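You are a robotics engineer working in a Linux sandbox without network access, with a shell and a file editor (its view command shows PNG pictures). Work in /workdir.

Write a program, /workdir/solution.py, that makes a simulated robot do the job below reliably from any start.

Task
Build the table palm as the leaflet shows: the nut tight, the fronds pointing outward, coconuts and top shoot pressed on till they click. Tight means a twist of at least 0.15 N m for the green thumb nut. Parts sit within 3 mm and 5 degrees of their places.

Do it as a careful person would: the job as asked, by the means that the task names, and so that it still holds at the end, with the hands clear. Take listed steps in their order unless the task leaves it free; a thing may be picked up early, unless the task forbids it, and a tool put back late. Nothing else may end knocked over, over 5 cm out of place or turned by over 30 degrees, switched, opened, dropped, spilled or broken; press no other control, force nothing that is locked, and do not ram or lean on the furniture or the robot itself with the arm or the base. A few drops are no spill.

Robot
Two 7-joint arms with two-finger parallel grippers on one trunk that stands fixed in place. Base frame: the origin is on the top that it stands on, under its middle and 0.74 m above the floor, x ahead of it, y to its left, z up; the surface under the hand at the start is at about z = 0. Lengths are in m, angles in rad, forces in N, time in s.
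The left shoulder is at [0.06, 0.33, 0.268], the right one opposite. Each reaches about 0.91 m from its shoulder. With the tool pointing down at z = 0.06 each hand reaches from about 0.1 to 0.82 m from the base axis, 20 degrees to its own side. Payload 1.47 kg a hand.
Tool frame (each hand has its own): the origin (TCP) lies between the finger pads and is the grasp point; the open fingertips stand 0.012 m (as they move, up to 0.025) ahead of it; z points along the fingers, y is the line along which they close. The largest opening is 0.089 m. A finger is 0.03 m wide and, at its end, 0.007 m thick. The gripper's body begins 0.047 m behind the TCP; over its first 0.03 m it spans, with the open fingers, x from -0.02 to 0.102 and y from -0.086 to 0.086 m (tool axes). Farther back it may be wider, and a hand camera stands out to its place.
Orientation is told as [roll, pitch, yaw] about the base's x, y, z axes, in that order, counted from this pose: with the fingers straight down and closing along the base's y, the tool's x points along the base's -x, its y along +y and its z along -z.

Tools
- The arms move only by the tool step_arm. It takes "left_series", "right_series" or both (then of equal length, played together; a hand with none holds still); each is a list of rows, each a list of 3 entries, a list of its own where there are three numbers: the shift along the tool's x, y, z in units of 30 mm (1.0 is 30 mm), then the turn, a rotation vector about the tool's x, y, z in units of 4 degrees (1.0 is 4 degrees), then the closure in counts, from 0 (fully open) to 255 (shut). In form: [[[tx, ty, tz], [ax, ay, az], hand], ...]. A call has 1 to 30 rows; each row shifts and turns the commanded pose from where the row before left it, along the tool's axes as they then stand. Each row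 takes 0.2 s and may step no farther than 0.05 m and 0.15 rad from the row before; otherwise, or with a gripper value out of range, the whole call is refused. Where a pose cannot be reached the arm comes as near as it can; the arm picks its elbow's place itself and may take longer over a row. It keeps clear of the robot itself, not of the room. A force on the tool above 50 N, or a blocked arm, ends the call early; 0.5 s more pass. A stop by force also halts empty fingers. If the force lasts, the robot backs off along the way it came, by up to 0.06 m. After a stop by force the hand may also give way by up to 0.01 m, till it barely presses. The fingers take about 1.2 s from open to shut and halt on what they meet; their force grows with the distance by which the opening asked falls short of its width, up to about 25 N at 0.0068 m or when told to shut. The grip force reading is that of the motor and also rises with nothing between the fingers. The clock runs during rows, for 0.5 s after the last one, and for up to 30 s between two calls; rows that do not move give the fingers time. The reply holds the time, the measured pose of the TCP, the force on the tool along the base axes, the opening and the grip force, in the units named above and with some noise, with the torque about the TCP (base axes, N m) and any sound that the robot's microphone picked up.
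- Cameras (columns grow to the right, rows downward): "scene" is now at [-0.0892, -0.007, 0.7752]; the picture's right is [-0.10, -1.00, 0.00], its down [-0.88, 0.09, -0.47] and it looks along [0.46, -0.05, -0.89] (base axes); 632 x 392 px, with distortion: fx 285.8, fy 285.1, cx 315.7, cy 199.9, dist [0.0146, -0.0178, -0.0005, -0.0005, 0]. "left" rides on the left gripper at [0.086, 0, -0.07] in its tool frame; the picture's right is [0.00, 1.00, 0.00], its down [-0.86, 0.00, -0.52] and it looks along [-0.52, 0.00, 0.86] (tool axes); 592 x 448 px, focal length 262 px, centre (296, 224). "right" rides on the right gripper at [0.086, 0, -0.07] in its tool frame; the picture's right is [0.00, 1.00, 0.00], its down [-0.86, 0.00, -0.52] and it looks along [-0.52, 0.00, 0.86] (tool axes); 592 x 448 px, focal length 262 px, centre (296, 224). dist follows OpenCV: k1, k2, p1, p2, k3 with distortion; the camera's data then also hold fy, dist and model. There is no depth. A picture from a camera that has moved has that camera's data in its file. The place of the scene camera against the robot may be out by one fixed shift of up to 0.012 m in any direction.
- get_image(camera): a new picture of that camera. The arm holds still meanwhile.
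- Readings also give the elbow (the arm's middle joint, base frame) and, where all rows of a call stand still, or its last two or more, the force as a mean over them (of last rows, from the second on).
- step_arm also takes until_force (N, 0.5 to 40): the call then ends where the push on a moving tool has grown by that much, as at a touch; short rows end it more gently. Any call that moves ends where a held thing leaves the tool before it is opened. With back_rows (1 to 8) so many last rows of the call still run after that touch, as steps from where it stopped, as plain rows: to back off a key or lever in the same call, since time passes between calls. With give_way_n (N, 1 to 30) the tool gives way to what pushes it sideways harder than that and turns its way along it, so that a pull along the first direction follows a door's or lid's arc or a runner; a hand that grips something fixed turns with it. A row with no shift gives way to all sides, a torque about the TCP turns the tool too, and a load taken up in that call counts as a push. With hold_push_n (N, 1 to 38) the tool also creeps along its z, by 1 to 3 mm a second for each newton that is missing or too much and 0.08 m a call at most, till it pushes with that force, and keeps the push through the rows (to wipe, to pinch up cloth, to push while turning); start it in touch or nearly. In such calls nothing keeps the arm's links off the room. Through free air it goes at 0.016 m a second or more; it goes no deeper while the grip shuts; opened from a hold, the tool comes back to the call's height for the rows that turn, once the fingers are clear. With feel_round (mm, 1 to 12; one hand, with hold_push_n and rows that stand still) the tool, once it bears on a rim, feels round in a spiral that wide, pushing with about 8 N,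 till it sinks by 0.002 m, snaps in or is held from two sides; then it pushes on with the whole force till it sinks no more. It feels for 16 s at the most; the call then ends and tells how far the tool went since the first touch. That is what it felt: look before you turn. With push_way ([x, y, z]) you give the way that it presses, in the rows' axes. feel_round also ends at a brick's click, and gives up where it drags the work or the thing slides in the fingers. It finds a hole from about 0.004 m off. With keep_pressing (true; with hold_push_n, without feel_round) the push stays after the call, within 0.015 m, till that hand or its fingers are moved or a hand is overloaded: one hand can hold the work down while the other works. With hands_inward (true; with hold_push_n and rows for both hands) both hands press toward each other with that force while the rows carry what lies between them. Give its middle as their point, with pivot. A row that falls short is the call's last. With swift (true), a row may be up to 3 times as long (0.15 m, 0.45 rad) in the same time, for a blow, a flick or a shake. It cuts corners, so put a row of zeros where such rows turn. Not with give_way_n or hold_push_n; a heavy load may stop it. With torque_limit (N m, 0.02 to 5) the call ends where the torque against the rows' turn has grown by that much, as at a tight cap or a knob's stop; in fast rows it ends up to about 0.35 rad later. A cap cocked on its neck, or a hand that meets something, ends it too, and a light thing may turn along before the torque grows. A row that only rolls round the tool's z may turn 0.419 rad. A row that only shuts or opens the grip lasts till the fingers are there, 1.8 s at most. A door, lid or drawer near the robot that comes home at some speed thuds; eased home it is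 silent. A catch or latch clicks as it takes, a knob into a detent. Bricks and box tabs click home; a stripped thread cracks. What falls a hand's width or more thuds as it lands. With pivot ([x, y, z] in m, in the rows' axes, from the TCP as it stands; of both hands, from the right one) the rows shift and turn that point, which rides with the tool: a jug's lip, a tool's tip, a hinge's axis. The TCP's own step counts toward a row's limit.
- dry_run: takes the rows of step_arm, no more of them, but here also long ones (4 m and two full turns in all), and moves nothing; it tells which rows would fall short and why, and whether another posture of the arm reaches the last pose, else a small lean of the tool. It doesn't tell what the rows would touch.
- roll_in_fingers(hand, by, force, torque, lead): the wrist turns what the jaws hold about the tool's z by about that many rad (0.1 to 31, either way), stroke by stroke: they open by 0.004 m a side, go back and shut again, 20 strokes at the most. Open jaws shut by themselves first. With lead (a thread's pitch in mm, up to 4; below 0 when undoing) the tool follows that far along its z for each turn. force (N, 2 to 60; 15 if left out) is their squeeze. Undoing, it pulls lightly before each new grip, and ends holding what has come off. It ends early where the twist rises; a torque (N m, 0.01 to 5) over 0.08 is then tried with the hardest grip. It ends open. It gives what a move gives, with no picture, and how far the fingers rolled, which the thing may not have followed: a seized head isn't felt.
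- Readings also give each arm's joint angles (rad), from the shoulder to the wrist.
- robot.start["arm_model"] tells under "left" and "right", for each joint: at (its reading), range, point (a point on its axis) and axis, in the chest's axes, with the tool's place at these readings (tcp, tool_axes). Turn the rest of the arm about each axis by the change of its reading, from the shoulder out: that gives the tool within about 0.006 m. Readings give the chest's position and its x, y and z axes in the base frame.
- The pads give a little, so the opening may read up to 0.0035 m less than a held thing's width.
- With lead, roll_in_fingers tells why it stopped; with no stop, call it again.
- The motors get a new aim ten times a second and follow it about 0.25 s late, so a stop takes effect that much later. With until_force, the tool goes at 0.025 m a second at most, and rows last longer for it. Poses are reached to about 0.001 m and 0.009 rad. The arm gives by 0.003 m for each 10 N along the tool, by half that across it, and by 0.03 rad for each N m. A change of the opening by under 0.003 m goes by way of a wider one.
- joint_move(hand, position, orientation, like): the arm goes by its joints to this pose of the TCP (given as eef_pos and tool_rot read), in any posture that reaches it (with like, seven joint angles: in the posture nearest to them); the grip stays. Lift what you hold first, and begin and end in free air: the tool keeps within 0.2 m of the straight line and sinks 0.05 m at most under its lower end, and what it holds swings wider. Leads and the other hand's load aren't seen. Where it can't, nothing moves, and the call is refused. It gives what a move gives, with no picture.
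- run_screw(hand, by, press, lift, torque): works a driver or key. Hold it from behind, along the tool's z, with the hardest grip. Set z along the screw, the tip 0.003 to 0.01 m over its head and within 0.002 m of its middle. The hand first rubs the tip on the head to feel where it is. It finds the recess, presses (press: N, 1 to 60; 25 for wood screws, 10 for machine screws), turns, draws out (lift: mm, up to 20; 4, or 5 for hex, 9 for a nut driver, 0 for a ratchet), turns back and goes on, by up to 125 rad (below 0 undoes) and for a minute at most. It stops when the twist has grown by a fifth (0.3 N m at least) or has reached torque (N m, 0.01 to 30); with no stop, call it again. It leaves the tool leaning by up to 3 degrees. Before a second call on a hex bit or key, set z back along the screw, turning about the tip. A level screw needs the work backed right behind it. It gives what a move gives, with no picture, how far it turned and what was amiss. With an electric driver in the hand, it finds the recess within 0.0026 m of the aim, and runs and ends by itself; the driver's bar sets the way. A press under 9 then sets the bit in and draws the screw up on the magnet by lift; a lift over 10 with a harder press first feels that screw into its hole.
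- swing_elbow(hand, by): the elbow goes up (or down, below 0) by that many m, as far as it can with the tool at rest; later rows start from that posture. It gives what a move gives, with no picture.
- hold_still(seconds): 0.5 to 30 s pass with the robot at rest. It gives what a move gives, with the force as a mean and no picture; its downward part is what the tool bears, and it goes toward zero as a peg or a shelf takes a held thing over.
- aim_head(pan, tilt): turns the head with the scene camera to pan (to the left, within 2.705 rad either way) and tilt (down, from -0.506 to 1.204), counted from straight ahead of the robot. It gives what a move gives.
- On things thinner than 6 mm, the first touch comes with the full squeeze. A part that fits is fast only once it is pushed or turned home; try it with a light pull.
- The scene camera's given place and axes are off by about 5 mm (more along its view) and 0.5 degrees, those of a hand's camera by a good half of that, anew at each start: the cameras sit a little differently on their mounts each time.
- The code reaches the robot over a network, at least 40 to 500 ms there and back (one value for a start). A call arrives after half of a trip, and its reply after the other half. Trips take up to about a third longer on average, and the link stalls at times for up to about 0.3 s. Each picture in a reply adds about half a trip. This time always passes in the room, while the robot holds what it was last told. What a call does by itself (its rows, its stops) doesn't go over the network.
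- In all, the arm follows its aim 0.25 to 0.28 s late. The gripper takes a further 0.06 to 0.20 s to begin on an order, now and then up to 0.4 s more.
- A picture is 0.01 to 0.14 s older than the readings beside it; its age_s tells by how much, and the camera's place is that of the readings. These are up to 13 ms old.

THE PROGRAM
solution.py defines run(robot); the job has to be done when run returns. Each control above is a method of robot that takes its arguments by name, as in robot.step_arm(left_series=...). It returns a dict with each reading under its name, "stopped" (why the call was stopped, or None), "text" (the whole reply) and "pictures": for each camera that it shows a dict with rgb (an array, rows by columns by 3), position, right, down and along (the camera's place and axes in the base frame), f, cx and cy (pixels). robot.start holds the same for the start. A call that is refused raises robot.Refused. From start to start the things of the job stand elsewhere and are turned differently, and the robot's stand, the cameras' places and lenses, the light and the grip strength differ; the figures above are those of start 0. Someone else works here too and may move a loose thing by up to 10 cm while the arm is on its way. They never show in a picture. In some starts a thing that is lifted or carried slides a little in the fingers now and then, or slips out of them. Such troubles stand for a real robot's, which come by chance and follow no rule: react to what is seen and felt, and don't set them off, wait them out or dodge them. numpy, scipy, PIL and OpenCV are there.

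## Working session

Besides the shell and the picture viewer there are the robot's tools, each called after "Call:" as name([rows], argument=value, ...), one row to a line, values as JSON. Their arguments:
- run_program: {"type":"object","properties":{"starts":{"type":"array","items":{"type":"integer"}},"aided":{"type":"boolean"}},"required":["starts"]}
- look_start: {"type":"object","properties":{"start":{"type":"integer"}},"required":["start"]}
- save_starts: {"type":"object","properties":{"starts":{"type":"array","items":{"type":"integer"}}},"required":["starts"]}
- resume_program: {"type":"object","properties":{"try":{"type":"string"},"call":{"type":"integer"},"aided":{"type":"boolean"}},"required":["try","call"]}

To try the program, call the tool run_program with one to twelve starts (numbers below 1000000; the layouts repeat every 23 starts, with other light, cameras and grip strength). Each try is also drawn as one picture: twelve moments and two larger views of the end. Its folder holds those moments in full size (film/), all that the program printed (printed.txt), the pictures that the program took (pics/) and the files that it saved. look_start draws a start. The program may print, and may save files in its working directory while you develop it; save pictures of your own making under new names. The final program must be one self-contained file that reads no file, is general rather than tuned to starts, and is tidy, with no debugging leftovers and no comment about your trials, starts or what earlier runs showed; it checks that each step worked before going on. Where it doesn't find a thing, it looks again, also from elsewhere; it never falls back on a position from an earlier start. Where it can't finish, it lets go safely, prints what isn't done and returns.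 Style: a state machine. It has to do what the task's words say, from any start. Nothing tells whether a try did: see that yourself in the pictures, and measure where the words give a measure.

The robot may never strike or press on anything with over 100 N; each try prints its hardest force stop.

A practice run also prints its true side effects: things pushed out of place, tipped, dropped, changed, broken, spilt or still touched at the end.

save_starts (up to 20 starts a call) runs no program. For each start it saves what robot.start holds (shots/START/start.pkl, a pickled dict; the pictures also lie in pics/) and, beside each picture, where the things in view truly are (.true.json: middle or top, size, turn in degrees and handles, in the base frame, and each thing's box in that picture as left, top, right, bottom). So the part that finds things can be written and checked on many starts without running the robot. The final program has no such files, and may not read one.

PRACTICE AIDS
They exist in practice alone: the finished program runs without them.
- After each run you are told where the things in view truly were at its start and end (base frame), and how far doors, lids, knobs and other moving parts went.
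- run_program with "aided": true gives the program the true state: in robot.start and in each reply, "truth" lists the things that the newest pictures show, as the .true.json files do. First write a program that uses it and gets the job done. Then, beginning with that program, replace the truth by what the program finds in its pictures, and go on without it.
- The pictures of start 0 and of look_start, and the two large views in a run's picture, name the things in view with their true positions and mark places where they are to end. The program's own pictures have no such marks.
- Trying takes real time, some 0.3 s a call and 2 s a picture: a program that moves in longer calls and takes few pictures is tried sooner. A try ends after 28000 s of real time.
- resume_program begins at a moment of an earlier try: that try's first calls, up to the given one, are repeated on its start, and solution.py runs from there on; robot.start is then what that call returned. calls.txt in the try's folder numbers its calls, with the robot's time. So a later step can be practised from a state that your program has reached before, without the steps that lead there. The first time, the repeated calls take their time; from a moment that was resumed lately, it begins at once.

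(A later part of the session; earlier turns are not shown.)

```bash
cd /workdir/dev; cat src/j_plan.py
```

```text
# ---------------------------------------------------------------- ways to hold a part

@dataclass(eq=False)
class Grip:
    """Where the fingers close on a shape (mm, degrees): about `centre`, along the y axis as turned by `axes`.

    The fingertips go `depth` past the centre but stay above `floor`; `slides` move them along the tool's x.
    As they close, the fingers may right the part by one of the `rolls`."""
    centre: tuple
    width: float
    floor: float
    tilts: tuple
    slides: tuple = (0,)
    spin_step: float = 15
    depth: float = 6
    mounts: bool = True
    cost: float = 0.0
    axes: np.ndarray = field(default_factory=turn)
    rolls: tuple = (0,)


def carrying(centre, width, spin_step=30, slides=(0,), **more):
    """A grip from any side that serves to move or turn a part, but not to mount it."""
    return Grip(centre, width, 1.8, tuple(range(-180, 180, 15)), slides, spin_step, mounts=False, **more)


LEANING = tuple(range(-30, 61, 10))
GRIPS = {
    **{ring: [Grip((0, 0, 11.4), width, 1.8, (-27, -31, -35, -37, 54), (-9, 3, 6), 30), carrying((0, 0, 11.4), width)]
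       for ring, width in zip(RINGS, (50.2, 42.2, 34.8))},
    COLLAR: [Grip((0, 0, 20), 21.6, 11, (0, -12, 12, -24, 24, -34, 45), (-7, 0, 7), depth=8),
             carrying((0, 0, 20), 21.6), carrying((0, 0, 4), 69.6, depth=4)],
    CROWN: [Grip((0, 0, 21), 28, 15.8, (0, -10, 10, -22, 22, -34, 34), (-9, -4, 0, 4, 9)),
            carrying((0, 0, 7), 84.8, cost=2)],
    NUT: [Grip((0, 0, 13), 25.2, 3, (0,), depth=7), carrying((0, 0, 13), 25.2, depth=4)],
    COCONUT: [Grip((0, 0, 16), 20.4, 9.5, LEANING, (-7, 0, 7)), carrying((0, 0, 16), 20.4, 15)],
    SHOOT: [Grip((0, 0, 30), 19, 9, LEANING, (-7, 0, 7), 60, 10), carrying((0, 0, 8), 13.6, 15, (-9, 0, 9)),
            carrying((0, 0, 34), 19, 60, (-9, 0, 9))],
    FROND: [Grip((-1, 0, 31), 5.8, 0, (-32, 32), (-10, 10), 180, 3),
            Grip((0, 0, 23), 9.2, 14.5, (-10, 0, 10), (0,), 180, 7, cost=2),
            carrying((0, 0, 16), 5.8, 180, (-9, 0, 9), depth=5, rolls=(0, -22, 22)),
            carrying((53, 0, 44.2), 8, 180, axes=turn(y=5 * DEG) @ turn(x=-90 * DEG), cost=0.3),
            carrying((53, 0, 42), 31.4, 180, cost=1.5)]}
UNSEEN_BULK = {FROND: [np.vstack([grid((x,), (-width, width), heights) for x, width, heights in (
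    (0, 0.1, (28, 31)), (10, 2.9, (31, 33.5)), (18, 5.3, (34, 38)), (34, 10.2, (40, 43)))]) * MM]}


@dataclass(eq=False)
class Hold:
    """A pose of the tool in a part's frame. Holds of one family differ only by the part's symmetry."""
    grip: Grip
    pose: np.ndarray
    cost: float
    family: tuple
    opening: float = 0.0
    misread: np.ndarray = None
    merit: float = 0.0
    failures: int = 0

    @property
    def width(self):
        return self.grip.width * MM


def holds(grip, lying=None):
    """The ways to apply a grip, the fingertips as deep as its floor and the table under a part `lying` so allow."""
    found, width = [], grip.width * MM
    corners = grid((-0.0155, 0.0155), (-width / 2 - 0.007, width / 2 + 0.007), (0,))
    origin = shift(*np.multiply(grip.centre, MM)) @ grip.axes
    for spun, tilt in itertools.product(np.arange(0, 360, grip.spin_step), grip.tilts):
        centred = origin @ tool_pose((0, 0, 0), spun * DEG, tilt * DEG)
        limits, awkward = [(centred, grip.floor * MM)] if centred[2, 2] < -0.3 else [], 0.0
        if lying is not None:
            world = lying @ centred
            if world[2, 2] > -0.4 or abs(world[2, 1]) > 0.45:
                continue
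            limits.append((world, 1.8 * MM))
            awkward = 1.2 * (1 + world[2, 2]) + 3 * abs(world[2, 1])
        for slide in grip.slides:
            ends = corners - (slide * MM, 0, 0)
            depth = min([grip.depth * MM] + [(carry(pose, ends)[:, 2].min() - floor) / -pose[2, 2] for pose, floor in limits])
            if depth > 1.4 * MM:
                cost = grip.cost + 0.25 * (grip.depth - depth / MM) + 0.03 * abs(slide) + awkward
                family = (grip.centre, grip.mounts, tilt, slide, spun if grip.spin_step == 180 else 0)
                found.append(Hold(grip, centred @ shift(-slide * MM, 0, depth - fingertip(width)), cost, family))
    return found


@lru_cache(maxsize=None)
def shape_points(shape):
    return skin(shape.solids + UNSEEN_BULK.get(shape, []), 2.5 * MM)


def points_of(parts):
    return np.vstack([np.zeros((0, 3))] + [carry(part.pose, shape_points(part.shape)) for part in parts])


def hand_distance(tool, gap, points, way=(0, 0, 0), enough=5 * MM):
    """About how near the hand comes to these points, at this pose and while it moves straight from it by `way`."""
    local = np.float32(tool[:3, :3].T) @ np.float32(points - tool[:3, 3]).T
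    nearest = enough
    for solid in hand_solids(round(gap, 4)):
        swept = np.vstack([solid, solid + way @ tool[:3, :3]])
        near = local
        for axis, low, high in zip(range(3), swept.min(0) - enough, swept.max(0) + enough):
            near = near[:, (near[axis] > low) & (near[axis] < high)]
        if near.size:
            faces = ConvexHull(swept).equations
            nearest = min(nearest, (faces[:, :3] @ near + faces[:, 3:]).max(0).min())
        if nearest < 0:
            break
    return nearest


def fits(shape, hold, known={}):
    """Whether the fingers reach the gripped faces without meeting the rest of the part."""
    key = shape, hold.family, round(hold.depth, 4)
    if key not in known:
        known[key] = hand_distance(hold.pose, hold.width + 1.2 * MM, shape_points(shape)) > 0
    return known[key]


def hands_agree(giving, taking):
    """Whether two hands can hold a part together, and each draw straight back from it."""
    if angle_between(giving.pose[:3, 2], taking.pose[:3, 2]) < 55 * DEG:
        return False
    for moving, resting in ((taking, giving), (giving, taking)):
        points = carry(resting.pose, np.vstack(hand_points(round(resting.width, 3))))
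        for gap in (moving.width, min(moving.width + WIDE, OPEN)):
            if hand_distance(moving.pose, gap, points, -STAND_OFF * moving.pose[:3, 2]) < 3.5 * MM:
                return False
    return True


# ---------------------------------------------------------------- planning a part's way to its seat

WIDE, NARROW, STAND_OFF = 14 * MM, 7 * MM, 40 * MM


def way_up(tool):
    """The steepest way up on which the pads slide along what lies between them."""
    return unit(UP - tool[2, 1] * tool[:3, 1])


@dataclass(eq=False)
class Step:
    """Take, put down, hand over or mount: by which arm and hold, where the part is then, and what follows."""
    kind: str
    cost: float
    arm: Arm
    hold: Hold
    pose: np.ndarray
    then: "Step" = None
    way_out: np.ndarray = None

    @property
    def tool(self):
        return self.pose @ self.hold.pose

    @property
    def seat(self):
        return self.then.seat if self.then else self.pose

    def followed_by(self, step):
        self.then, self.cost = step, self.cost + step.cost
        return self

    def likeness(self, other):
        same_turn = norm(spin(self.tool @ inverse(other.tool))) < 30 * DEG
        return ((self.arm is other.arm) * (0.4 + 1.5 * same_turn) + 0.4 * (self.hold.grip is other.hold.grip)
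                + 0.8 * (self.hold.family == other.hold.family))


def cheapest(steps):
    return min(filter(None, steps), key=lambda step: step.cost, default=None)


def first_found(steps):
    return next(filter(None, steps), None)


class Planner:
    """Finds the next step that brings a part to one of its seats, with a given number of changes of hold."""

    def __init__(self, table, part, seats):
        self.table, self.part, self.shape, self.seats = table, part, part.shape, seats
        self.others = [other for other in table.parts if other is not part]
        self.built = [other for other in self.others if other.state == "built"]
        self.ground = Relief(table.clutter, table.feet)
        self.loose, self.all = table.relief(part, *self.built), table.relief(part)
        self.known = {}

    def remembered(self, key, work, *arguments):
            self.known[key] = work(*arguments)

    def burdened(self, step):
        """The step, made dearer by its likeness to those that have failed."""
        step.cost += sum(step.likeness(failed) for failed in self.part.failures)
        return step

    def surroundings(self, pose):
        points = np.vstack([points_of(self.others), skin([TRUNK_PLATE], 0.005)])
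        return points[norm(points[:, :2] - pose[:2, 3]) < 0.3]

    def clear_way(self, step, lying):
        """Finds the opening and the way by which the hand gets to the part `lying` so, and out with it."""
        tool, hold, own = step.tool, step.hold, carry(lying, shape_points(self.shape))
        near = self.remembered(lying.tobytes(), self.surroundings, lying)
        gaps = [min(hold.width + play, OPEN) for play in (WIDE, NARROW)]
        ways = STAND_OFF * way_up(tool), -0.05 * tool[:3, 2], -0.11 * tool[:3, 2]
        for (narrow, gap), (number, way) in itertools.product(enumerate(gaps), enumerate(ways)):
            passed = np.array([shift(*share * way) @ tool for share in np.linspace(0, 1, 5)])
            if (self.ground.hand_clearance(passed, gap).min() > 0
                    and (own[:, 2].min() > 0.04 or self.all.clearance(own + way, 0) > 0)
                    and self.all.hand_clearance(passed[-1:], gap)[0] > 0
                    and hand_distance(tool, gap, own, way) > 1 * MM and hand_distance(tool, gap, near, way) > 1.2 * MM
                    and np.isfinite(self.table.judge(step.arm, passed[-1:], gap, self.all)[0])):
                hold.opening, step.way_out, step.cost = gap, way, step.cost + 0.8 * narrow + 0.5 * number
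                return True
        return False

    def takes(self, lying, mounting_only=False):
        """Yields the ways to take the part `lying` so: the best of each family and arm, best first."""
        options = []
        for grip in GRIPS[self.shape]:
            for roll in grip.rolls if grip.mounts or not mounting_only else ():
                centre = shift(*np.multiply(grip.centre, MM))
                pose = lying @ centre @ turn(x=roll * DEG) @ inverse(centre)
                applied = [hold for hold in holds(grip, pose) if fits(self.shape, hold)]
                for arm in self.table.arms if applied else ():
                    tools = pose @ np.array([hold.pose for hold in applied])
                    costs = self.table.judge(arm, tools, applied[0].width + NARROW, self.ground) + 0.1 * abs(roll)
                    options += [self.burdened(Step("take", cost + hold.cost, arm, copy.copy(hold), pose))
                                for cost, hold in zip(costs, applied) if np.isfinite(cost)]
        served = set()
        for step in sorted(options, key=lambda option: option.cost):
            if (step.arm, step.hold.family) not in served and self.clear_way(step, lying):
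                served.add((step.arm, step.hold.family))
                yield step

    def take(self, pose, changes):
        best, successes = None, 0
        for step in self.takes(pose, not changes):
            if best and (step.cost > best.cost + 1 or successes > (2 if changes else 12)):
                break
            onward = self.remembered((step.arm, step.hold.family, changes), self.onward, step.arm, step.hold, changes)
            if onward:
                best, successes = cheapest([best, step.followed_by(onward)]), successes + 1
        return best

    def onward(self, arm, hold, changes):
        if not changes:
            return self.mount(arm, hold) if hold.grip.mounts else None
        return cheapest([self.put_down(arm, hold, changes), self.hand_over(arm, hold, changes)])

    def mount(self, arm, hold):
        tools = self.seats @ hold.pose
        above = shift(z=ROD_TOP + 0.02 - min(self.seats[0][2, 3], 0.17))
        costs = self.table.judge(arm, tools, hold.width + NARROW, self.loose)
        costs = (costs + self.table.judge(arm, above @ tools, hold.width, self.loose)) / 2 + 1.5 * (1 + tools[:, 2, 2])
        if self.shape is FROND:
            leaves = carry(self.seats, FROND.middle)
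            costs += sum(3 * np.maximum(1 - norm(leaves[:, :2] - other.middle[:2]) / 0.16, 0)
                         for other in self.others if other.state == "loose")
        points = self.remembered("built", points_of, self.built)
        for index in np.argsort(costs)[:np.isfinite(costs).sum()]:
            room = hand_distance(tools[index], hold.width, points, 0.03 * UP)
            if room > 0:
                room = min(room, hand_distance(tools[index], hold.width + NARROW, points, 0.03 * UP))
            if room > (1.4 * MM if hold.misread is None else 0):
                return Step("mount", costs[index] + 0.4 * max(4 - room / MM, 0), arm, hold, self.seats[index])
        return None

    def free_spots(self):
        """Clear places on the table, near the palm but not under its fronds."""
        blocked = (np.maximum(self.all.heights, self.all.columns) > 0) | ~self.table.top
        room = ndimage.distance_transform_edt(~blocked) * CELL - self.shape.radius
        spots = MAP_CORNER + (np.argwhere(room[::5, ::5] > 0.012) * 5 + 0.5) * CELL
        distances = norm(spots - self.built[0].pose[:2, 3])
        costs = np.abs(distances - 0.27) * np.where(distances < 0.27, 8, 2) + 30 * np.maximum(0.06 - room[cells(spots)], 0)
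        chosen = []
        for spot in spots[np.argsort(costs)]:
            if len(chosen) < 6 and all(norm(spot - other) > 0.1 for other in chosen):
                chosen.append(spot)
        return chosen

    def put_down(self, arm, hold, changes=0):
        """Where to put the part down so that it can be taken better; with no `changes`, just anywhere."""
        hand = carry(hold.pose, np.vstack(hand_solids(round(hold.width + NARROW, 4))))
        symmetry = self.shape.period or 15 * DEG
        for rest in self.shape.rests:
            downs = [carry(turn(z=angle), unit(np.array(rest, float))) for angle in np.arange(0, 6.28, symmetry)]
            down = max(downs, key=lambda down: down @ hold.pose[:3, 2] - 3 * abs(down @ hold.pose[:3, 1]))
            lie = self.shape.resting(down)
            if (rest is IN_RACK or down @ hold.pose[:3, 2] < 0.4 or abs(down @ hold.pose[:3, 1]) > 0.45
                    or carry(lie, hand)[:, 2].min() < 0.8 * MM):
                continue
            for order, spot in enumerate(self.remembered("spots", self.free_spots)):
                poses = np.array([shift(*spot) @ turn(z=yaw * DEG) @ lie for yaw in range(0, 360, 20)])
                costs = self.table.judge(arm, poses @ hold.pose, hold.width + NARROW, self.all) + 0.2 * order
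                for index in np.argsort(costs)[:min(3, np.isfinite(costs).sum())]:
                    step = Step("put down", costs[index] + 1, arm, hold, poses[index])
                    if not changes:
                        return step
                    again = self.remembered((step.pose.tobytes(), changes), self.take, step.pose, changes - 1)
                    if again:
                        return step.followed_by(again)
                if np.isfinite(costs).any():
                    break
        return None

    def hand_over(self, arm, hold, changes):
        if self.shape is COCONUT:
            return None
        other, steps = self.table.other(arm), []
        for taking in self.remembered("in the air", self.holds_in_the_air):
            if len(steps) < 3 and (taking.grip.mounts or changes > 1) and hands_agree(hold, taking):
                onward = self.remembered((other, taking.family, changes - 1), self.onward, other, taking, changes - 1)
                meeting = onward and self.meeting(arm, hold, taking)
                if meeting:
                    steps.append(self.burdened(meeting.followed_by(onward)))
        return cheapest(steps)

    def holds_in_the_air(self):
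        found = []
        for hold in sorted((hold for grip in GRIPS[self.shape] for hold in holds(grip)), key=lambda hold: hold.cost):
            hold.opening = min(hold.width + WIDE, OPEN)
            if fits(self.shape, hold) and hand_distance(hold.pose, hold.opening, shape_points(self.shape),
                                                        -STAND_OFF * hold.pose[:3, 2]) > 1.5 * MM:
                found.append(hold)
        return found

    def meeting(self, arm, giving, taking):
        """Where in the air one arm best holds the part for the other."""
        other, one, two = self.table.other(arm), giving.pose[:3, 2], taking.pose[:3, 2]
        across = unit(one - two)
        between = unit(one + two) if norm(one + two) > 0.1 else unit(np.cross(across, giving.pose[:3, 1] + 0.01))
        level = frame(axes=Rotation.align_vectors([(0, -arm.outward, 0), (0, 0, -1)], [across, between])[0].as_matrix())
        poses = np.array([shift(*place) @ turn(z=yaw * DEG) @ turn(x=lean * DEG) @ turn(y=swing * DEG) @ level
                          @ shift(*-self.shape.middle)
                          for place in ((0.3, 0, 0.25), (0.42, 0, 0.25), (0.3, 0, 0.36), (0.42, 0, 0.36))
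                          for yaw in (-30, 0, 30) for lean in (-20, 0, 20) for swing in range(-90, 91, 30)])
        costs = np.zeros(len(poses))
        for hand, tool in ((arm, giving.pose), (other, taking.pose), (other, taking.pose @ shift(z=-STAND_OFF))):
            left = np.isfinite(costs)
            if not left.any():
                return None
            tools = poses[left] @ tool
            costs[left] += self.table.judge(hand, tools, OPEN, self.all) / 2 + 2 * np.maximum(tools[:, 2, 2] + 0.4, 0)
            costs[left] += np.where(self.all.hand_clearance(tools, OPEN) < 0.04, np.inf, 0)
        best = costs.argmin()
        if np.isinf(costs[best]):
            return None
        return Step("hand over", costs[best] + 2 + taking.cost, other, taking, poses[best])
```

```bash
cd /workdir/dev; cat src/m_job.py rec.py; cat t26.py; cat ed.py; cat show.py
```

```text
# ---------------------------------------------------------------- the job

ORDER = [RINGS[0]] * 2 + [RINGS[1]] * 2 + [RINGS[2]] * 2 + [COLLAR] + [COCONUT] * 3 + [CROWN, NUT] + [FROND] * 6 + [SHOOT]
BASE_TOP, PEG, TAB = 23 * MM, 6.5 * MM, 12.2 * MM
STACKED = {**dict.fromkeys(RINGS, 16 * MM), COLLAR: 30 * MM, CROWN: 26 * MM, NUT: 20 * MM}
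HOVER = 35 * MM


class Job:
    """The state machine: each state is a method that gives the next one."""

    def __init__(self, robot):
        self.robot = robot
        self.arms = [Arm(robot, side) for side in ("left", "right")]
        self.table = Table(self.arms)
        self.scans, self.built = [], []
        self.base = self.part = self.plan = self.busy = None

    def run(self):
        state = self.survey
        state = dev_restore(self) or state  #D
        while state:
            dev_state(self, state)  #D
            state = state()

    def lacking(self):
        counts = {shape: count - sum(part.shape is shape for part in self.table.parts) for shape, count in KIT.items()}
        return {shape: count for shape, count in counts.items() if count > 0}

    # ---- helpers

    def use(self, arm):
        """Makes this arm the working one and parks the other."""
        if self.busy not in (None, arm):
            self.travel(self.busy, parking_pose(self.busy))
        self.busy = arm

    def travel(self, arm, goal, *left_out):
        held = [part for part in self.table.parts if part.state == "held"]
        load = carry(inverse(self.plan.hold.pose), skin(held[0].shape.solids, 0.01)) if held else None
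        path = self.table.route(arm, goal, self.table.relief(*left_out), load)
        if path is None:
            raise Setback("no way there")
        reply = arm.play(path, settle=2)
        if reply["stopped"] or fell_short(reply):
            raise Setback("stopped on the way")

    def pictures(self, arm, target, radius, distance, count, apart=60 * DEG):
        self.use(arm)
        return list(itertools.islice(self.table.views_of(arm, target, radius, distance, apart), count))

    def nearest_arm(self, place):
        return min(self.arms, key=lambda arm: abs(norm(place[:2] - arm.shoulder[:2]) - 0.42) - 0.1 * (arm is self.busy))

    def newest(self, shape):
        return [part for part in self.built if part.shape is shape][-1]

    def seats(self, shape):
        """The poses in which a part of this shape can be built in next."""
        spins = np.array([turn(z=angle * DEG) for angle in range(0, 360, 15)])
        height = BASE_TOP + sum(STACKED.get(part.shape, 0) for part in self.built)
        if shape is COCONUT:
            seats = np.concatenate([self.newest(COLLAR).pose @ shift(*socket) @ shift(z=-PEG) @ spins for socket in SOCKETS])
        elif shape is FROND:
            seats = np.array([self.newest(CROWN).pose @ shift(*slot) @ turn(z=heading(slot)) @ shift(z=-TAB) for slot in SLOTS])
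        else:
            seats = shift(*self.base.pose[:2, 3], height - PEG * (shape is SHOOT)) @ spins
        taken = [part.pose[:3, 3] for part in self.built if part.shape is shape and shape in (COCONUT, FROND)]
        return np.array([seat for seat in seats if all(norm(seat[:3, 3] - place) > 0.01 for place in taken)])

    # ---- states

    def survey(self):
        before = {arm: View(self.robot.start["pictures"][arm.side], arm) for arm in self.arms}
        play_together({arm: straight(arm.aim, frame([*arm.aim[:2, 3], SURVEY_HEIGHT], arm.aim[:3, :3]))
                       for arm in self.arms}, 2)
        for arm in self.arms:
            calibrate(arm, [before[arm], arm.look()])
        self.scans = survey(self.arms)
        play_together({arm: arm.arc(parking_pose(arm)) for arm in self.arms})
        self.table.map_clutter(self.scans)
        self.table.parts = find_parts(self.scans, KIT, [], self.table.relief())
        self.table.map_clutter(self.scans)
        log("found", [(p.shape.name, round(p.score, 2), (p.middle * 1000).round()) for p in self.table.parts])  #D
        return self.locate_base

    def locate_base(self):
        base = self.base = next(part for part in self.table.parts if part.shape is BASE)
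        base.state = "built"
        top = carry(base.pose, (0, 0, ROD_TOP - 0.04))
        views = self.pictures(self.nearest_arm(top), top, 0.02, 0.14, 4, 100 * DEG)
        base.pose = refine(BASE, shift(*base.pose[:2, 3]), views, ON_TABLE, (8, 5, 3, 2, 1.5))
        dev_show("base", views, base)  #D
        return self.choose

    def choose(self):
        if len(self.built) == min(len(ORDER), DEV_LIMIT):
            return None
        shape = ORDER[len(self.built)]
        loose = [part for part in self.table.parts if part.shape is shape and part.state == "loose"]
        plans = [plan for part in loose for plan in Planner(self.table, part).direct(self.seats(shape))]
        self.plan = min(plans, key=lambda plan: plan.cost)
        self.part = self.plan.part
        return self.locate

    def locate(self):
        part = self.part
        part.views = self.pictures(self.plan.arm, part.middle, part.shape.radius, 0.11 + 0.6 * part.shape.radius, 2)
        score, pose = search(part.shape, part.middle, part.views, 0.015)
        log("locate", score)  #D
        if score < LIKELY:
            return self.seek
        part.pose = settled(part.shape, pose, part.views)
        dev_show("locate %.2f" % score, part.views, part)  #D
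        self.plan = Planner(self.table, part).direct(self.seats(part.shape))[0]
        return self.take

    def seek(self):
        self.table.parts.remove(self.part)
        arm = self.nearest_arm(self.part.middle)
        self.use(arm)
        for scan in itertools.islice(self.table.scans_of(arm, self.part.middle), 3):
            found = find_parts([scan], self.lacking(), self.table.parts, self.table.relief())
            log("seek", [(p.shape.name, round(p.score, 2), (p.middle * 1000).round()) for p in found])  #D
            self.table.parts += found
            if not self.lacking():
                break
        return self.choose

    def take(self):
        part, arm, hold = self.part, self.plan.arm, self.plan.hold
        log("take", arm.side, hold.family, hold.opening, np.array(tool_angles(part.pose @ hold.pose)) / DEG)  #D
        self.use(arm)
        arm.set_gap(hold.opening)
        self.travel(arm, shift(z=HOVER) @ part.pose @ hold.pose)
        view = arm.look()
        before = part.pose  #D
        log("hover before", merit(part.shape, part.pose, [view]))  #D
        if merit(part.shape, part.pose, [view]) < 0.12:
            return self.locate
        part.pose = settled(part.shape, part.pose, part.views + [view, view])
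        log("hover", merit(part.shape, part.pose, [view]), difference(part.pose, before) * 1000)  #D
        dev_show("hover", [view], part)  #D
        goal = part.pose @ hold.pose
        arm.glide(shift(z=HOVER - 0.01) @ goal, settle=0)
        reply = arm.glide(goal, 0.005, until_force=5, settle=2)
        log("at grasp", difference(arm.pose, goal) * 1000)  #D
        arm.set_gap(SHUT)
        arm.play([arm.aim], settle=0)
        actual = inverse(arm.pose) @ part.pose
        assert abs(arm.gap - hold.width) < 0.005  #D
        log("gap", arm.gap, hold.width, difference(actual, inverse(hold.pose)) * 1000)  #D
        hold.pose = inverse(shift(*(actual[:3, 3] - inverse(hold.pose)[:3, 3]) * (1, 0, 1)) @ inverse(hold.pose))
        part.state = "held"
        self.feel_hold(arm.look())
        arm.glide(shift(z=0.04) @ arm.aim, 0.01)
        return self.carry

    def feel_hold(self, view):
        """Measures how the part sits in the fingers. Its distance from the camera is read against the first picture's."""
        part, hold = self.part, self.plan.hold
        centre = shift(*np.multiply(MOUNTING[part.shape].centre, MM))
        expected = view.tool @ inverse(hold.pose) @ centre
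        sight, across = unit(expected[:3, 3] - view.eye), view.tool[:3, 1]
        axes = np.c_[np.cross(across, sight), across, sight]
        start = shift(*sight * (hold.misread or 0)) @ expected
        pose = refine(part.shape, start @ inverse(centre), [view], (0.003, 0.0007, 0.003, 0.02, 0.1, 0.02),
                      pivot=centre[:3, 3], axes=axes) @ centre
        change = difference(pose, start)
        farther = change[:3] @ sight
        log("in hand", merit(part.shape, pose @ inverse(centre), [view]), np.r_[change[:3] @ axes, change[3:] @ axes] * 1000)  #D
        dev_show("in hand", [view], Part(part.shape, pose @ inverse(centre)))  #D
        if hold.misread is None:
            hold.misread, farther = farther, 0.0
        slid = abs(change[:3] @ axes[:, 0]) > 0.8 * MM or abs(change[3:] @ across) > 2 * DEG
        part.pose = shift(*-sight * (hold.misread + farther * (not slid))) @ pose @ inverse(centre)
        hold.pose = inverse(part.pose) @ view.tool

    def carry(self):
        part, arm, hold, seat = self.part, self.plan.arm, self.plan.hold, self.plan.seat
        entry = {COCONUT: PEG, SHOOT: PEG, FROND: TAB}.get(part.shape, ROD_TOP - seat[2, 3])
        self.travel(arm, shift(z=entry + 0.008) @ seat @ hold.pose)
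        view = arm.look()
        self.feel_hold(view)
        assert abs(arm.gap - hold.width) < 0.005  #D
        target = self.newest({COCONUT: COLLAR, FROND: CROWN, SHOOT: NUT}[part.shape]) if part.shape in (COCONUT, FROND, SHOOT) else self.base
        seen = refine(target.shape, target.pose, [view.without([part])], ON_TABLE)
        log("target seen", difference(seen, target.pose) * 1000)  #D
        dev_show("target", [view], Part(target.shape, seen))  #D
        arm.glide(shift(z=entry + 0.004) @ seat @ hold.pose, settle=2)
        self.entry = entry
        return self.insert

    def offset(self):
        return difference(self.plan.arm.pose @ inverse(self.plan.hold.pose), self.plan.seat)

    def insert(self):
        part, arm, hold, seat, entry = self.part, self.plan.arm, self.plan.hold, self.plan.seat, self.entry
        log("over seat", self.offset() * 1000)  #D
        at = lambda height: shift(z=height) @ seat @ hold.pose
        down = (at(0)[:3, :3].T @ (0, 0, -1)).tolist()
        reply = arm.glide(at(max(entry - 0.012, -0.003)), 0.0015, until_force=4)
        log("entered", self.offset() * 1000)  #D
        if reply["stopped"] and self.offset()[2] > entry - 0.005:
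            arm.play([arm.aim] * 3, settle=0, hold_push_n=10 if part.shape in STACKED or part.shape is FROND else 20, feel_round=4, push_way=down)
            log("felt", self.offset() * 1000)  #D
        if part.shape is NUT:
            for _ in range(3):
                arm.note(self.robot.roll_in_fingers(hand=arm.side, by=31, lead=1.25, torque=0.3))
                log("rolled", self.offset() * 1000)  #D
                if "twist" in arm.readings["text"]:
                    break
        elif part.shape in STACKED:
            arm.glide(shift(z=0.006 - self.offset()[2]) @ arm.aim, 0.005, until_force=12, settle=0)
            arm.glide(shift(z=-0.004 - self.offset()[2]) @ arm.aim, 0.001, until_force=4)
        else:
            arm.play([arm.aim] * 8, settle=0, hold_push_n=8 if part.shape is FROND else 20, push_way=down)
        log("seated", self.offset() * 1000)  #D
        return self.release

    def release(self):
        part, arm, hold, seat = self.part, self.plan.arm, self.plan.hold, self.plan.seat
        arm.set_gap(hold.width + 7 * MM)
        arm.glide(shift(z=0.012) @ arm.aim, 0.004, settle=0)
        arm.glide(shift(z=0.025) @ arm.aim, 0.01, settle=0)
        part.state, part.pose = "built", seat
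        self.built.append(part)
        return self.check

    def check(self):
        part = self.part
        views = self.pictures(self.plan.arm, part.middle, part.shape.radius, 0.11 + 0.6 * part.shape.radius, 2)
        pose = refine(part.shape, part.pose, views, (0.002, 0.002, 0.003, 0.03, 0.03, 0.1), (8, 5, 3, 2, 1.5))
        log("check", merit(part.shape, pose, views), difference(pose, part.pose) * 1000)  #D
        if part.shape in (COLLAR, CROWN):
            part.pose = shift(*pose[:2, 3], part.pose[2, 3]) @ turn(z=heading(pose[:, 0]))
        dev_show("check", views, Part(part.shape, pose))  #D
        return self.choose


def run(robot):
    robot = Recorder(robot)  #D
    try:  #D
        Job(robot).run()  #D
    except Exception:  #D
        log(traceback.format_exc()); print(traceback.format_exc()[-400:])  #D
    return dev_end()  #D
    Job(robot).run()

# ---------------------------------------------------------------- development only
import pickle, os, time, traceback
np.set_printoptions(precision=4, suppress=True, linewidth=170)
LOGF = None
def log(*a):
    global LOGF
    if LOGF is None: LOGF = open('log.txt', 'w')
    print(*a, file=LOGF, flush=True)
def extra(r):
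    return [l for l in r.get('text', '').split('\n') if l and not l.startswith(('time', 'left_', 'right_', 'chest', 'head', 'left joints allow', 'right joints allow'))]
class Recorder:
    def __init__(s, robot):
        s._r = robot; s.start = robot.start; s.Refused = robot.Refused; s._f = open('rec.pkl', 'wb'); s.n = 0; s.npic = 0
        pickle.dump(('start', {}, robot.start), s._f)
    def __getattr__(s, name):
        if name.startswith('_'): raise AttributeError(name)
        def call(**k):
            r = getattr(s._r, name)(**k); s.n += 1
            q = dict(r); q.pop('truth', None)
            if q.get('pictures'):
                q['pictures'] = {c: dict(p, rgb=cv2.imencode('.png', p['rgb'])[1]) for c, p in q['pictures'].items()}
            pickle.dump((name, k, q), s._f); s._f.flush()
            if name == 'get_image':
                s.npic += 1; r['pictures'][k['camera']]['tag'] = s.n
            elif name != 'dry_run':
                hs = [h for h in ('left', 'right') if h + '_series' in k or k.get('hand') == h] or ['left', 'right']
                o = {a: b for a, b in k.items() if 'series' not in a and a != 'push_way'}
                log('  #%d %.1f %s' % (s.n, r['time'], name), o or '', *['%s n%d %s F%s M%s g%.4f/%.0f' % (h[0], len(k.get(h + '_series', [])), r[h + '_eef_pos'], r[h + '_ft_force'], r[h + '_moment'], r[h + '_finger_gap'], r[h + '_gripper_force']) for h in hs], (r['stopped'] or '')[:70], [x[:230] for x in extra(r) if not x.startswith('stopped in')] or '')
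            return r
        return call
def read_rec(d):
    out = []
    with open(d + '/rec.pkl', 'rb') as f:
        while True:
            try: out.append(pickle.load(f))
            except Exception: return out
def unpack(r, n=None):
    r = dict(r)
    if r.get('pictures'): r['pictures'] = {c: dict(p, tag=n, rgb=cv2.imdecode(p['rgb'], 1) if p['rgb'].ndim < 3 else p['rgb']) for c, p in r['pictures'].items()}
    return r
class EndOfRecord(BaseException): pass
class Replay:
    class Refused(Exception): pass
    def __init__(s, d):
        s._c = read_rec(d); s.start = s._c[0][2]; s.n = 0
    def __getattr__(s, name):
        if name.startswith('_'): raise AttributeError(name)
        def call(**k):
            s.n += 1
            if s.n >= len(s._c) or s._c[s.n][0] != name: raise EndOfRecord((s.n, name))
            return unpack(s._c[s.n][2], s.n)
        return call
def load_views(d):
    """all views of a recorded run, by call number, and the arms"""
    rb = Replay(d); arms = {h: Arm(rb, h) for h in ('left', 'right')}; V = {}
    for n, (name, k, r) in enumerate(rb._c):
        if 'left_eef_pos' in r:
            for a in arms.values(): a.readings = r
        if name == 'get_image':
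            c = k['camera']
            if c in arms:
                V[n] = View(unpack(r, n)['pictures'][c], arms[c]); V[n].readings = arms[c].readings
    return arms, V

import copyreg, sys, types
if __name__ not in sys.modules or sys.modules[__name__].__dict__ is not globals():
    class _M(types.ModuleType):
        def __getattr__(s, n):
            if n in _G: return _G[n]
            raise AttributeError(n)
    _G = globals(); _MOD = _M(__name__)
else: _MOD = sys.modules[__name__]
DEV_LIMIT = 99
DEV_IMS = []
def _shape(name): return [k for k in KIT if k.name == name][0]
copyreg.pickle(Shape, lambda s: (_shape, (s.name,)))
def _view(d):
    v = object.__new__(View); v.__dict__.update(d); v.rgb = cv2.imdecode(v.rgb, 1); v.liked = (None, None); return v
def _pack(v):
    if 'png' not in v.__dict__: v.png = cv2.imencode('.png', v.rgb)[1]
    return _view, ({**{k: v.__dict__[k] for k in ('arm', 'gap', 'size', 'focal', 'centre', 'told', 'tool')}, 'rgb': v.png},)
copyreg.pickle(View, _pack)
class _P(pickle.Pickler):
    def persistent_id(s, o):
        if isinstance(o, Recorder): return 'robot'
        if isinstance(o, Arm): return o.side
        if isinstance(o, Scan): return id(o)
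def dev_state(job, state):
    sys.modules[__name__] = _MOD
    log('== %s %s  call %d cpu %.0f' % (state.__name__, job.part.shape.name if job.part else '', job.robot.n, time.process_time()))
    if state.__name__ in DEV_CK:
        for sc in job.scans:
            if not os.path.exists('scan%d.pkl' % id(sc)):
                with open('scan%d.pkl' % id(sc), 'wb') as f: _P(f).dump({k: v for k, v in sc.__dict__.items()})
        with open('ck%d.pkl' % job.robot.n, 'wb') as f:
            _P(f).dump((state.__name__, job.__dict__, [{k: v for k, v in a.__dict__.items() if k != 'readings'} for a in job.arms]))
DEV_CK = ('choose', 'insert', 'rearrange')
def dev_load(job, path):
    memo = {}
    class U(pickle.Unpickler):
        def persistent_load(s, k):
            if k == 'robot': return job.robot
            if k in ('left', 'right'): return job.arms[k == 'right']
            if k not in memo:
                memo[k] = object.__new__(Scan); memo[k].__dict__.update(U(open(os.path.dirname(path) + '/scan%d.pkl' % k, 'rb')).load())
            return memo[k]
        def find_class(s, m, n): return globals()[n] if n in globals() and not m.startswith(('numpy', 'builtins', 'collections')) else super().find_class(m, n)
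    name, d, arms = U(open(path, 'rb')).load()
    for a, x in zip(job.arms, arms): a.__dict__.update(x)
    job.__dict__.update(d); return getattr(job, name)
def dev_restore(job):
    if job.robot.start['time'] > 1:
        path = open('/workdir/dev/resume.txt').read().split()[0]; job.robot.n = int(path.split('ck')[-1][:-4])
        return dev_load(job, path)
def dev_crop(view, part, txt, size=240):
    p = part.shape.outline(view, part.pose, 2.5)[0]; u = view.project(carry(part.pose, np.vstack([p, part.shape.seen_spots(view, part.pose)])))
    w = np.clip(view.project(carry(part.pose, part.shape.corners)), 0, view.size); ctr = (w.min(0) + w.max(0)) / 2; r = np.ptp(w, axis=0).max() * .6 + 8; k = size / 2 / r
    M = np.array([[k, 0, size / 2 - k * ctr[0]], [0, k, size / 2 - k * ctr[1]]]); im = cv2.warpAffine((255 * (view.rgb[..., ::-1] / 255.) ** .7).astype(np.uint8), M, (size, size), flags=cv2.INTER_CUBIC)
    for q in np.clip(u @ M[:, :2].T + M[:, 2], -1e4, 1e4): cv2.circle(im, (int(q[0] * 16), int(q[1] * 16)), 8, (0, 0, 255), -1, cv2.LINE_AA, 4)
    cv2.putText(im, txt, (3, 12), 0, .42, (0, 255, 255), 1); return im
def dev_show(txt, views, part):
    os.makedirs('show', exist_ok=True)
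    for i, v in enumerate(views):
        n = v.arm.robot.n; cv2.imwrite('show/%04d_%03d.png' % (n, len(DEV_IMS)), dev_crop(v, part, '%d %s' % (n, txt))); DEV_IMS.append(0)
def dev_end(): pass
from lib import *
SH={k.name:k for k in KIT}
def load(s):
    rb=Replay(__import__('glob').glob('../runs/0[01][89]_start%d'%s)[0]); T=Table([Arm(rb,h) for h in ('left','right')])
    P,T.clutter=pickle.load(open('lay/lay%d.pkl'%s,'rb')); T.parts=[Part(SH[n],p) for n,p in P]; T.top=footprint(np.array([p.middle for p in T.parts]),.04); return T
def nm(q): return '%s:%s%.1f %s%d/%d'%(q.kind[0],q.arm.side[0],q.cost,'abcde'[GRIPS[shape].index(q.hold.grip)],*q.hold.family[2:4])
if __name__=='__main__':
  for s in map(int,sys.argv[1:]):
    T=load(s); base=[p for p in T.parts if p.shape is BASE][0]; base.state='built'; B=shift(*base.pose[:2,3]); out=[]; t=time.time()
    yaws=np.array([turn(z=a*DEG) for a in range(0,360,15)]); z=.024; used=[]
    for shape in [RINGS[0]]*2+[RINGS[1]]*2+[RINGS[2]]*2+[COLLAR]+[COCONUT]*3+[CROWN,NUT]+[FROND]*6+[SHOOT]:
        if shape is COCONUT: seats=[collar@shift(*k)@shift(z=-.0065)@y for k in SOCKETS for y in yaws]
        elif shape is FROND: seats=[crown@turn(z=heading(k))@shift(.0308,0,.014-.0122) for k in SLOTS]
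        else: seats=B@shift(z=z-.0065*(shape is SHOOT))@yaws
        seats=np.array([q for q in seats if all(norm(q[:3,3]-u)>.005 for u in used)])
        loose=[p for p in T.parts if p.shape is shape and p.state=='loose']; t1=time.time()
        for ch in range(4):
            plans=[(q,p) for p in loose for q in [Planner(T,p,seats).take(p.pose,ch)] if q]
            if plans: break
        if plans:
            q,p=min(plans,key=lambda x:x[0].cost); txt=[nm(q)]; tl=angle_between(p.pose[:3,2],UP)/DEG
            for c in range(ch,-1,-1):
                q=Planner(T,p,seats).onward(q.arm,q.hold,c)
                if q is None: txt.append('LOST'); break
                if q.kind=='put down':
                    txt.append(nm(q)); p.pose=q.pose; q=Planner(T,p,seats).take(p.pose,c-1)
                    if q is None: txt.append('LOST'); break
                if c: txt.append(nm(q))
            seat=q.pose if q else seats[0]
            if ch or shape is FROND or txt[0].count('.') and float(txt[0][3:6].rstrip('.'))>2.4: out.append('%s %s'%(shape.name[:2],' '.join(txt))+(' t%d %.0fs'%(tl,time.time()-t1) if ch else ''))
        else: p=loose[0]; seat=seats[0]; out.append('%s NONE %s t%d %.0fs'%(shape.name.upper(),(p.middle[:2]*1000).round(),angle_between(p.pose[:3,2],(0,0,1))/DEG,time.time()-t1))
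        p.pose=seat; p.state='built'; used.append(seat[:3,3])
        if shape is COLLAR: collar=seat
        if shape is CROWN: crown=seat
        z+={COLLAR:.03,CROWN:.026,NUT:.02,COCONUT:0,FROND:0}.get(shape,.016)
    print(s,'%.0fs'%(time.time()-t),' | '.join(out),flush=True)
def sub(f,a,b):
    f='/workdir/dev/'+(f if f.endswith('.py') else __import__('glob').glob('/workdir/dev/src/'+f+'_*.py')[0][13:])
    s=open(f).read(); assert s.count(a)==1,(f,s.count(a),a); open(f,'w').write(s.replace(a,b))
def between(f,a,b,new):
    f='/workdir/dev/'+(f if f.endswith('.py') else __import__('glob').glob('/workdir/dev/src/'+f+'_*.py')[0][13:])
    s=open(f).read(); assert s.count(a)==1,(f,s.count(a),a); i=s.index(a); j=s.index(b,i) if b else len(s); open(f,'w').write(s[:i]+new+s[j:])
import sys,glob,cv2,numpy as np
d=glob.glob('/workdir/runs/%s*'%sys.argv[1])[0]; a,b=(int(x) for x in sys.argv[2:4]); cols=int(sys.argv[4]) if len(sys.argv)>4 else 8
ims=[cv2.imread(f) for f in sorted(glob.glob(d+'/show/*.png')) if a<=int(f.split('/')[-1][:4])<=b]; print(len(ims)); ims=ims[:cols*6]
while len(ims)%cols: ims.append(ims[0]*0)
cv2.imwrite('/workdir/v/a.png',np.vstack([np.hstack(ims[i:i+cols]) for i in range(0,len(ims),cols)]))
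```

```bash
cd /workdir; ls runs | tail -30; ls v | head -30; sed -n 1,400p runs/016*/log.txt | cut -c1-260 | sed -n 75,130p
```

```text
009_start48
009_start49
009_start50
009_start54
009_start56
009_start60
009_start68
010_start0
011_start0
012_start50
013_start50
014_start50
015_start50
016_start50
017_start50
018_start70
018_start74
018_start75
018_start76
018_start78
018_start80
018_start81
018_start82
019_start84
019_start85
019_start86
019_start87
019_start88
019_start89
019_start90
a.png
b.png
m0.png
m1.png
m2.png
take left (-35, 6, 0) 0.06420000000000001 [-33.517 -35.     -0.   ]
  #111 184.4 step_arm  l n1 [0.3583, 0.2229, 0.0772] F[-0.4, -0.6, 0.4] M[-0.03, 0.03, 0.02] g0.0631/0  
  #113 186.5 step_arm  l n6 [0.3681, 0.2116, 0.0635] F[0.0, 0.2, 0.2] M[0.01, 0.02, 0.02] g0.0631/0  
hover before 0.9509306424994096
hover 0.9436900163258514 [-0.0324 -0.0404 -0.     -0.     -0.     -0.9341]
  #115 187.8 step_arm  l n1 [0.368, 0.2125, 0.0539] F[0.2, 0.7, 0.7] M[0.03, -0.02, 0.0] g0.0631/0  
  #116 189.8 step_arm {'until_force': 5} l n7 [0.3687, 0.2115, 0.0287] F[-0.1, 0.2, 0.9] M[0.01, 0.02, 0.01] g0.0631/0  
at grasp [-0.022  -0.0738  0.2817 -0.1854  2.6838  2.4727]
  #117 191.8 step_arm  l n1 [0.3687, 0.2115, 0.0289] F[1.0, -0.3, -0.3] M[0.0, 0.02, -0.02] g0.0499/20  
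  #118 192.7 step_arm  l n1 [0.3687, 0.2115, 0.0289] F[-0.8, -0.8, 0.7] M[0.0, 0.01, -0.01] g0.0499/19  
gap 0.0499 0.0502 [ 0.3146 -0.133   0.3798  2.7605  2.1337  1.0858]
in hand 0.7007536687216319 [-0.212  -0.0842  2.5896  2.9043  3.8603 -3.6922]
  #120 194.8 step_arm  l n5 [0.3683, 0.2107, 0.0688] F[-0.1, 0.3, 0.1] M[0.0, 0.0, 0.02] g0.0499/20  
== carry large ring  call 120 cpu 40
  #122 198.2 step_arm  l n13 [0.4927, 0.2454, 0.2229] F[-0.8, 0.1, -0.4] M[0.01, -0.01, 0.0] g0.0499/19  
in hand 0.529824344599234 [ 0.0213 -0.0494  0.0411  0.2523  0.7322 -1.7626]
target seen [  0.9587  -0.1138   0.       0.      -0.     -19.6545]
  #124 199.9 step_arm  l n3 [0.4925, 0.2456, 0.2198] F[0.4, -0.4, -0.2] M[0.02, 0.0, -0.02] g0.0499/20  
== insert large ring  call 124 cpu 40
over seat [  0.1089  -0.756  151.8878   4.867   -4.878   -0.8113]
  #125 203.0 step_arm {'until_force': 4} l n12 [0.4919, 0.2461, 0.2036] F[0.3, -0.3, -0.4] M[-0.02, -0.03, -0.02] g0.0499/20  
entered [ -0.4939  -0.265  135.6878   4.8718  -4.8731   1.1886]
  #126 208.9 step_arm {'until_force': 12} l n26 [0.4918, 0.2463, 0.0743] F[3.2, 0.9, 0.7] M[0.06, -0.06, -0.01] g0.0499/20  
  #127 211.0 step_arm {'until_force': 4} l n12 [0.4922, 0.2459, 0.0689] F[0.1, 1.1, 0.4] M[-0.01, 0.0, 0.0] g0.0499/20 stopped in row 7 (left hand): the force on the tool changed by as much 
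seated [-0.3891 -0.5245  1.0161  2.4741  1.974  -0.9374]
== release large ring  call 127 cpu 40
  #128 212.1 step_arm  l n1 [0.4922, 0.2459, 0.0688] F[-0.3, 0.3, 0.8] M[-0.01, -0.02, 0.0] g0.0556/0  
  #129 213.4 step_arm  l n3 [0.4922, 0.2451, 0.081] F[-0.4, 0.0, 0.2] M[-0.03, 0.02, 0.02] g0.0556/0  
  #130 214.7 step_arm  l n3 [0.4915, 0.2453, 0.106] F[0.4, 0.7, 0.0] M[0.02, 0.04, 0.04] g0.0556/0  
== check large ring  call 130 cpu 40
  #132 217.4 step_arm  l n9 [0.495, 0.2486, 0.139] F[1.0, 0.1, 0.8] M[-0.02, 0.02, 0.0] g0.0556/0  
  #135 223.2 step_arm  l n23 [0.4405, 0.1953, 0.063] F[0.5, 0.2, -0.1] M[0.0, 0.01, 0.0] g0.0556/0  
check 0.783787597145573 [ 0.0233  0.0186  0.9157  9.7304 -4.087   6.1377]
== choose large ring  call 136 cpu 40
== locate medium ring  call 136 cpu 41
  #138 229.6 step_arm  l n21 [0.1802, 0.2178, 0.0756] F[0.3, 0.4, 0.4] M[0.0, -0.02, 0.03] g0.0556/0  
  #141 233.9 step_arm  l n16 [0.2013, 0.2233, 0.0749] F[0.4, -0.1, -0.8] M[-0.02, 0.04, 0.06] g0.0556/0  
locate 0.913201991992837
== take medium ring  call 142 cpu 41
take left (-37, 6, 0) 0.0562 [-30.8593 -37.       0.    ]
  #143 235.7 step_arm  l n1 [0.2013, 0.2233, 0.075] F[-0.3, 0.1, 1.0] M[0.0, 0.01, 0.0] g0.0556/0  
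  #145 239.8 step_arm  l n16 [0.1982, 0.2075, 0.0638] F[-0.1, -0.3, -0.4] M[-0.01, -0.02, -0.01] g0.0556/0  
hover before 0.596873504558967
hover 0.5968854884128715 [ 0.0143 -0.0238 -0.     -0.     -0.     -2.2496]
  #147 241.0 step_arm  l n1 [0.1978, 0.2081, 0.0547] F[-0.7, 0.1, -0.5] M[-0.05, 0.0, 0.0] g0.0556/0  
  #148 243.1 step_arm {'until_force': 5} l n7 [0.1977, 0.2085, 0.0295] F[-0.5, 0.0, 0.6] M[0.03, 0.03, 0.0] g0.0556/0  
at grasp [-0.0696  0.6153  0.1093 -0.5527  5.2673  0.6667]
  #149 245.1 step_arm  l n1 [0.1971, 0.2081, 0.0295] F[0.0, 1.2, 0.1] M[-0.03, -0.03, 0.0] g0.0421/20  
  #150 246.0 step_arm  l n1 [0.1971, 0.2081, 0.0295] F[-0.4, 0.4, 0.3] M[0.02, 0.02, -0.04] g0.0421/20  
gap 0.0421 0.0422 [ 0.5654 -0.1132 -0.3009 -1.247  -1.7708  1.0029]
in hand 0.41438120137930856 [-0.0192  0.1427  1.3004 -1.9594  6.9344  0.4138]
  #152 248.0 step_arm  l n5 [0.1962, 0.2085, 0.0695] F[0.1, -0.1, 0.0] M[0.02, 0.01, 0.0] g0.0421/20  
== carry medium ring  call 152 cpu 42
  #154 252.7 step_arm  l n19 [0.4941, 0.2476, 0.2265] F[-0.4, 0.4, -0.9] M[0.02, 0.0, -0.02] g0.0421/20  
in hand 0.6592143252170508 [-0.0207  0.1021  0.9209 -0.441  -4.1214 -2.2094]
target seen [ 0.5993 -0.1535  0.      0.     -0.      0.5773]
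```

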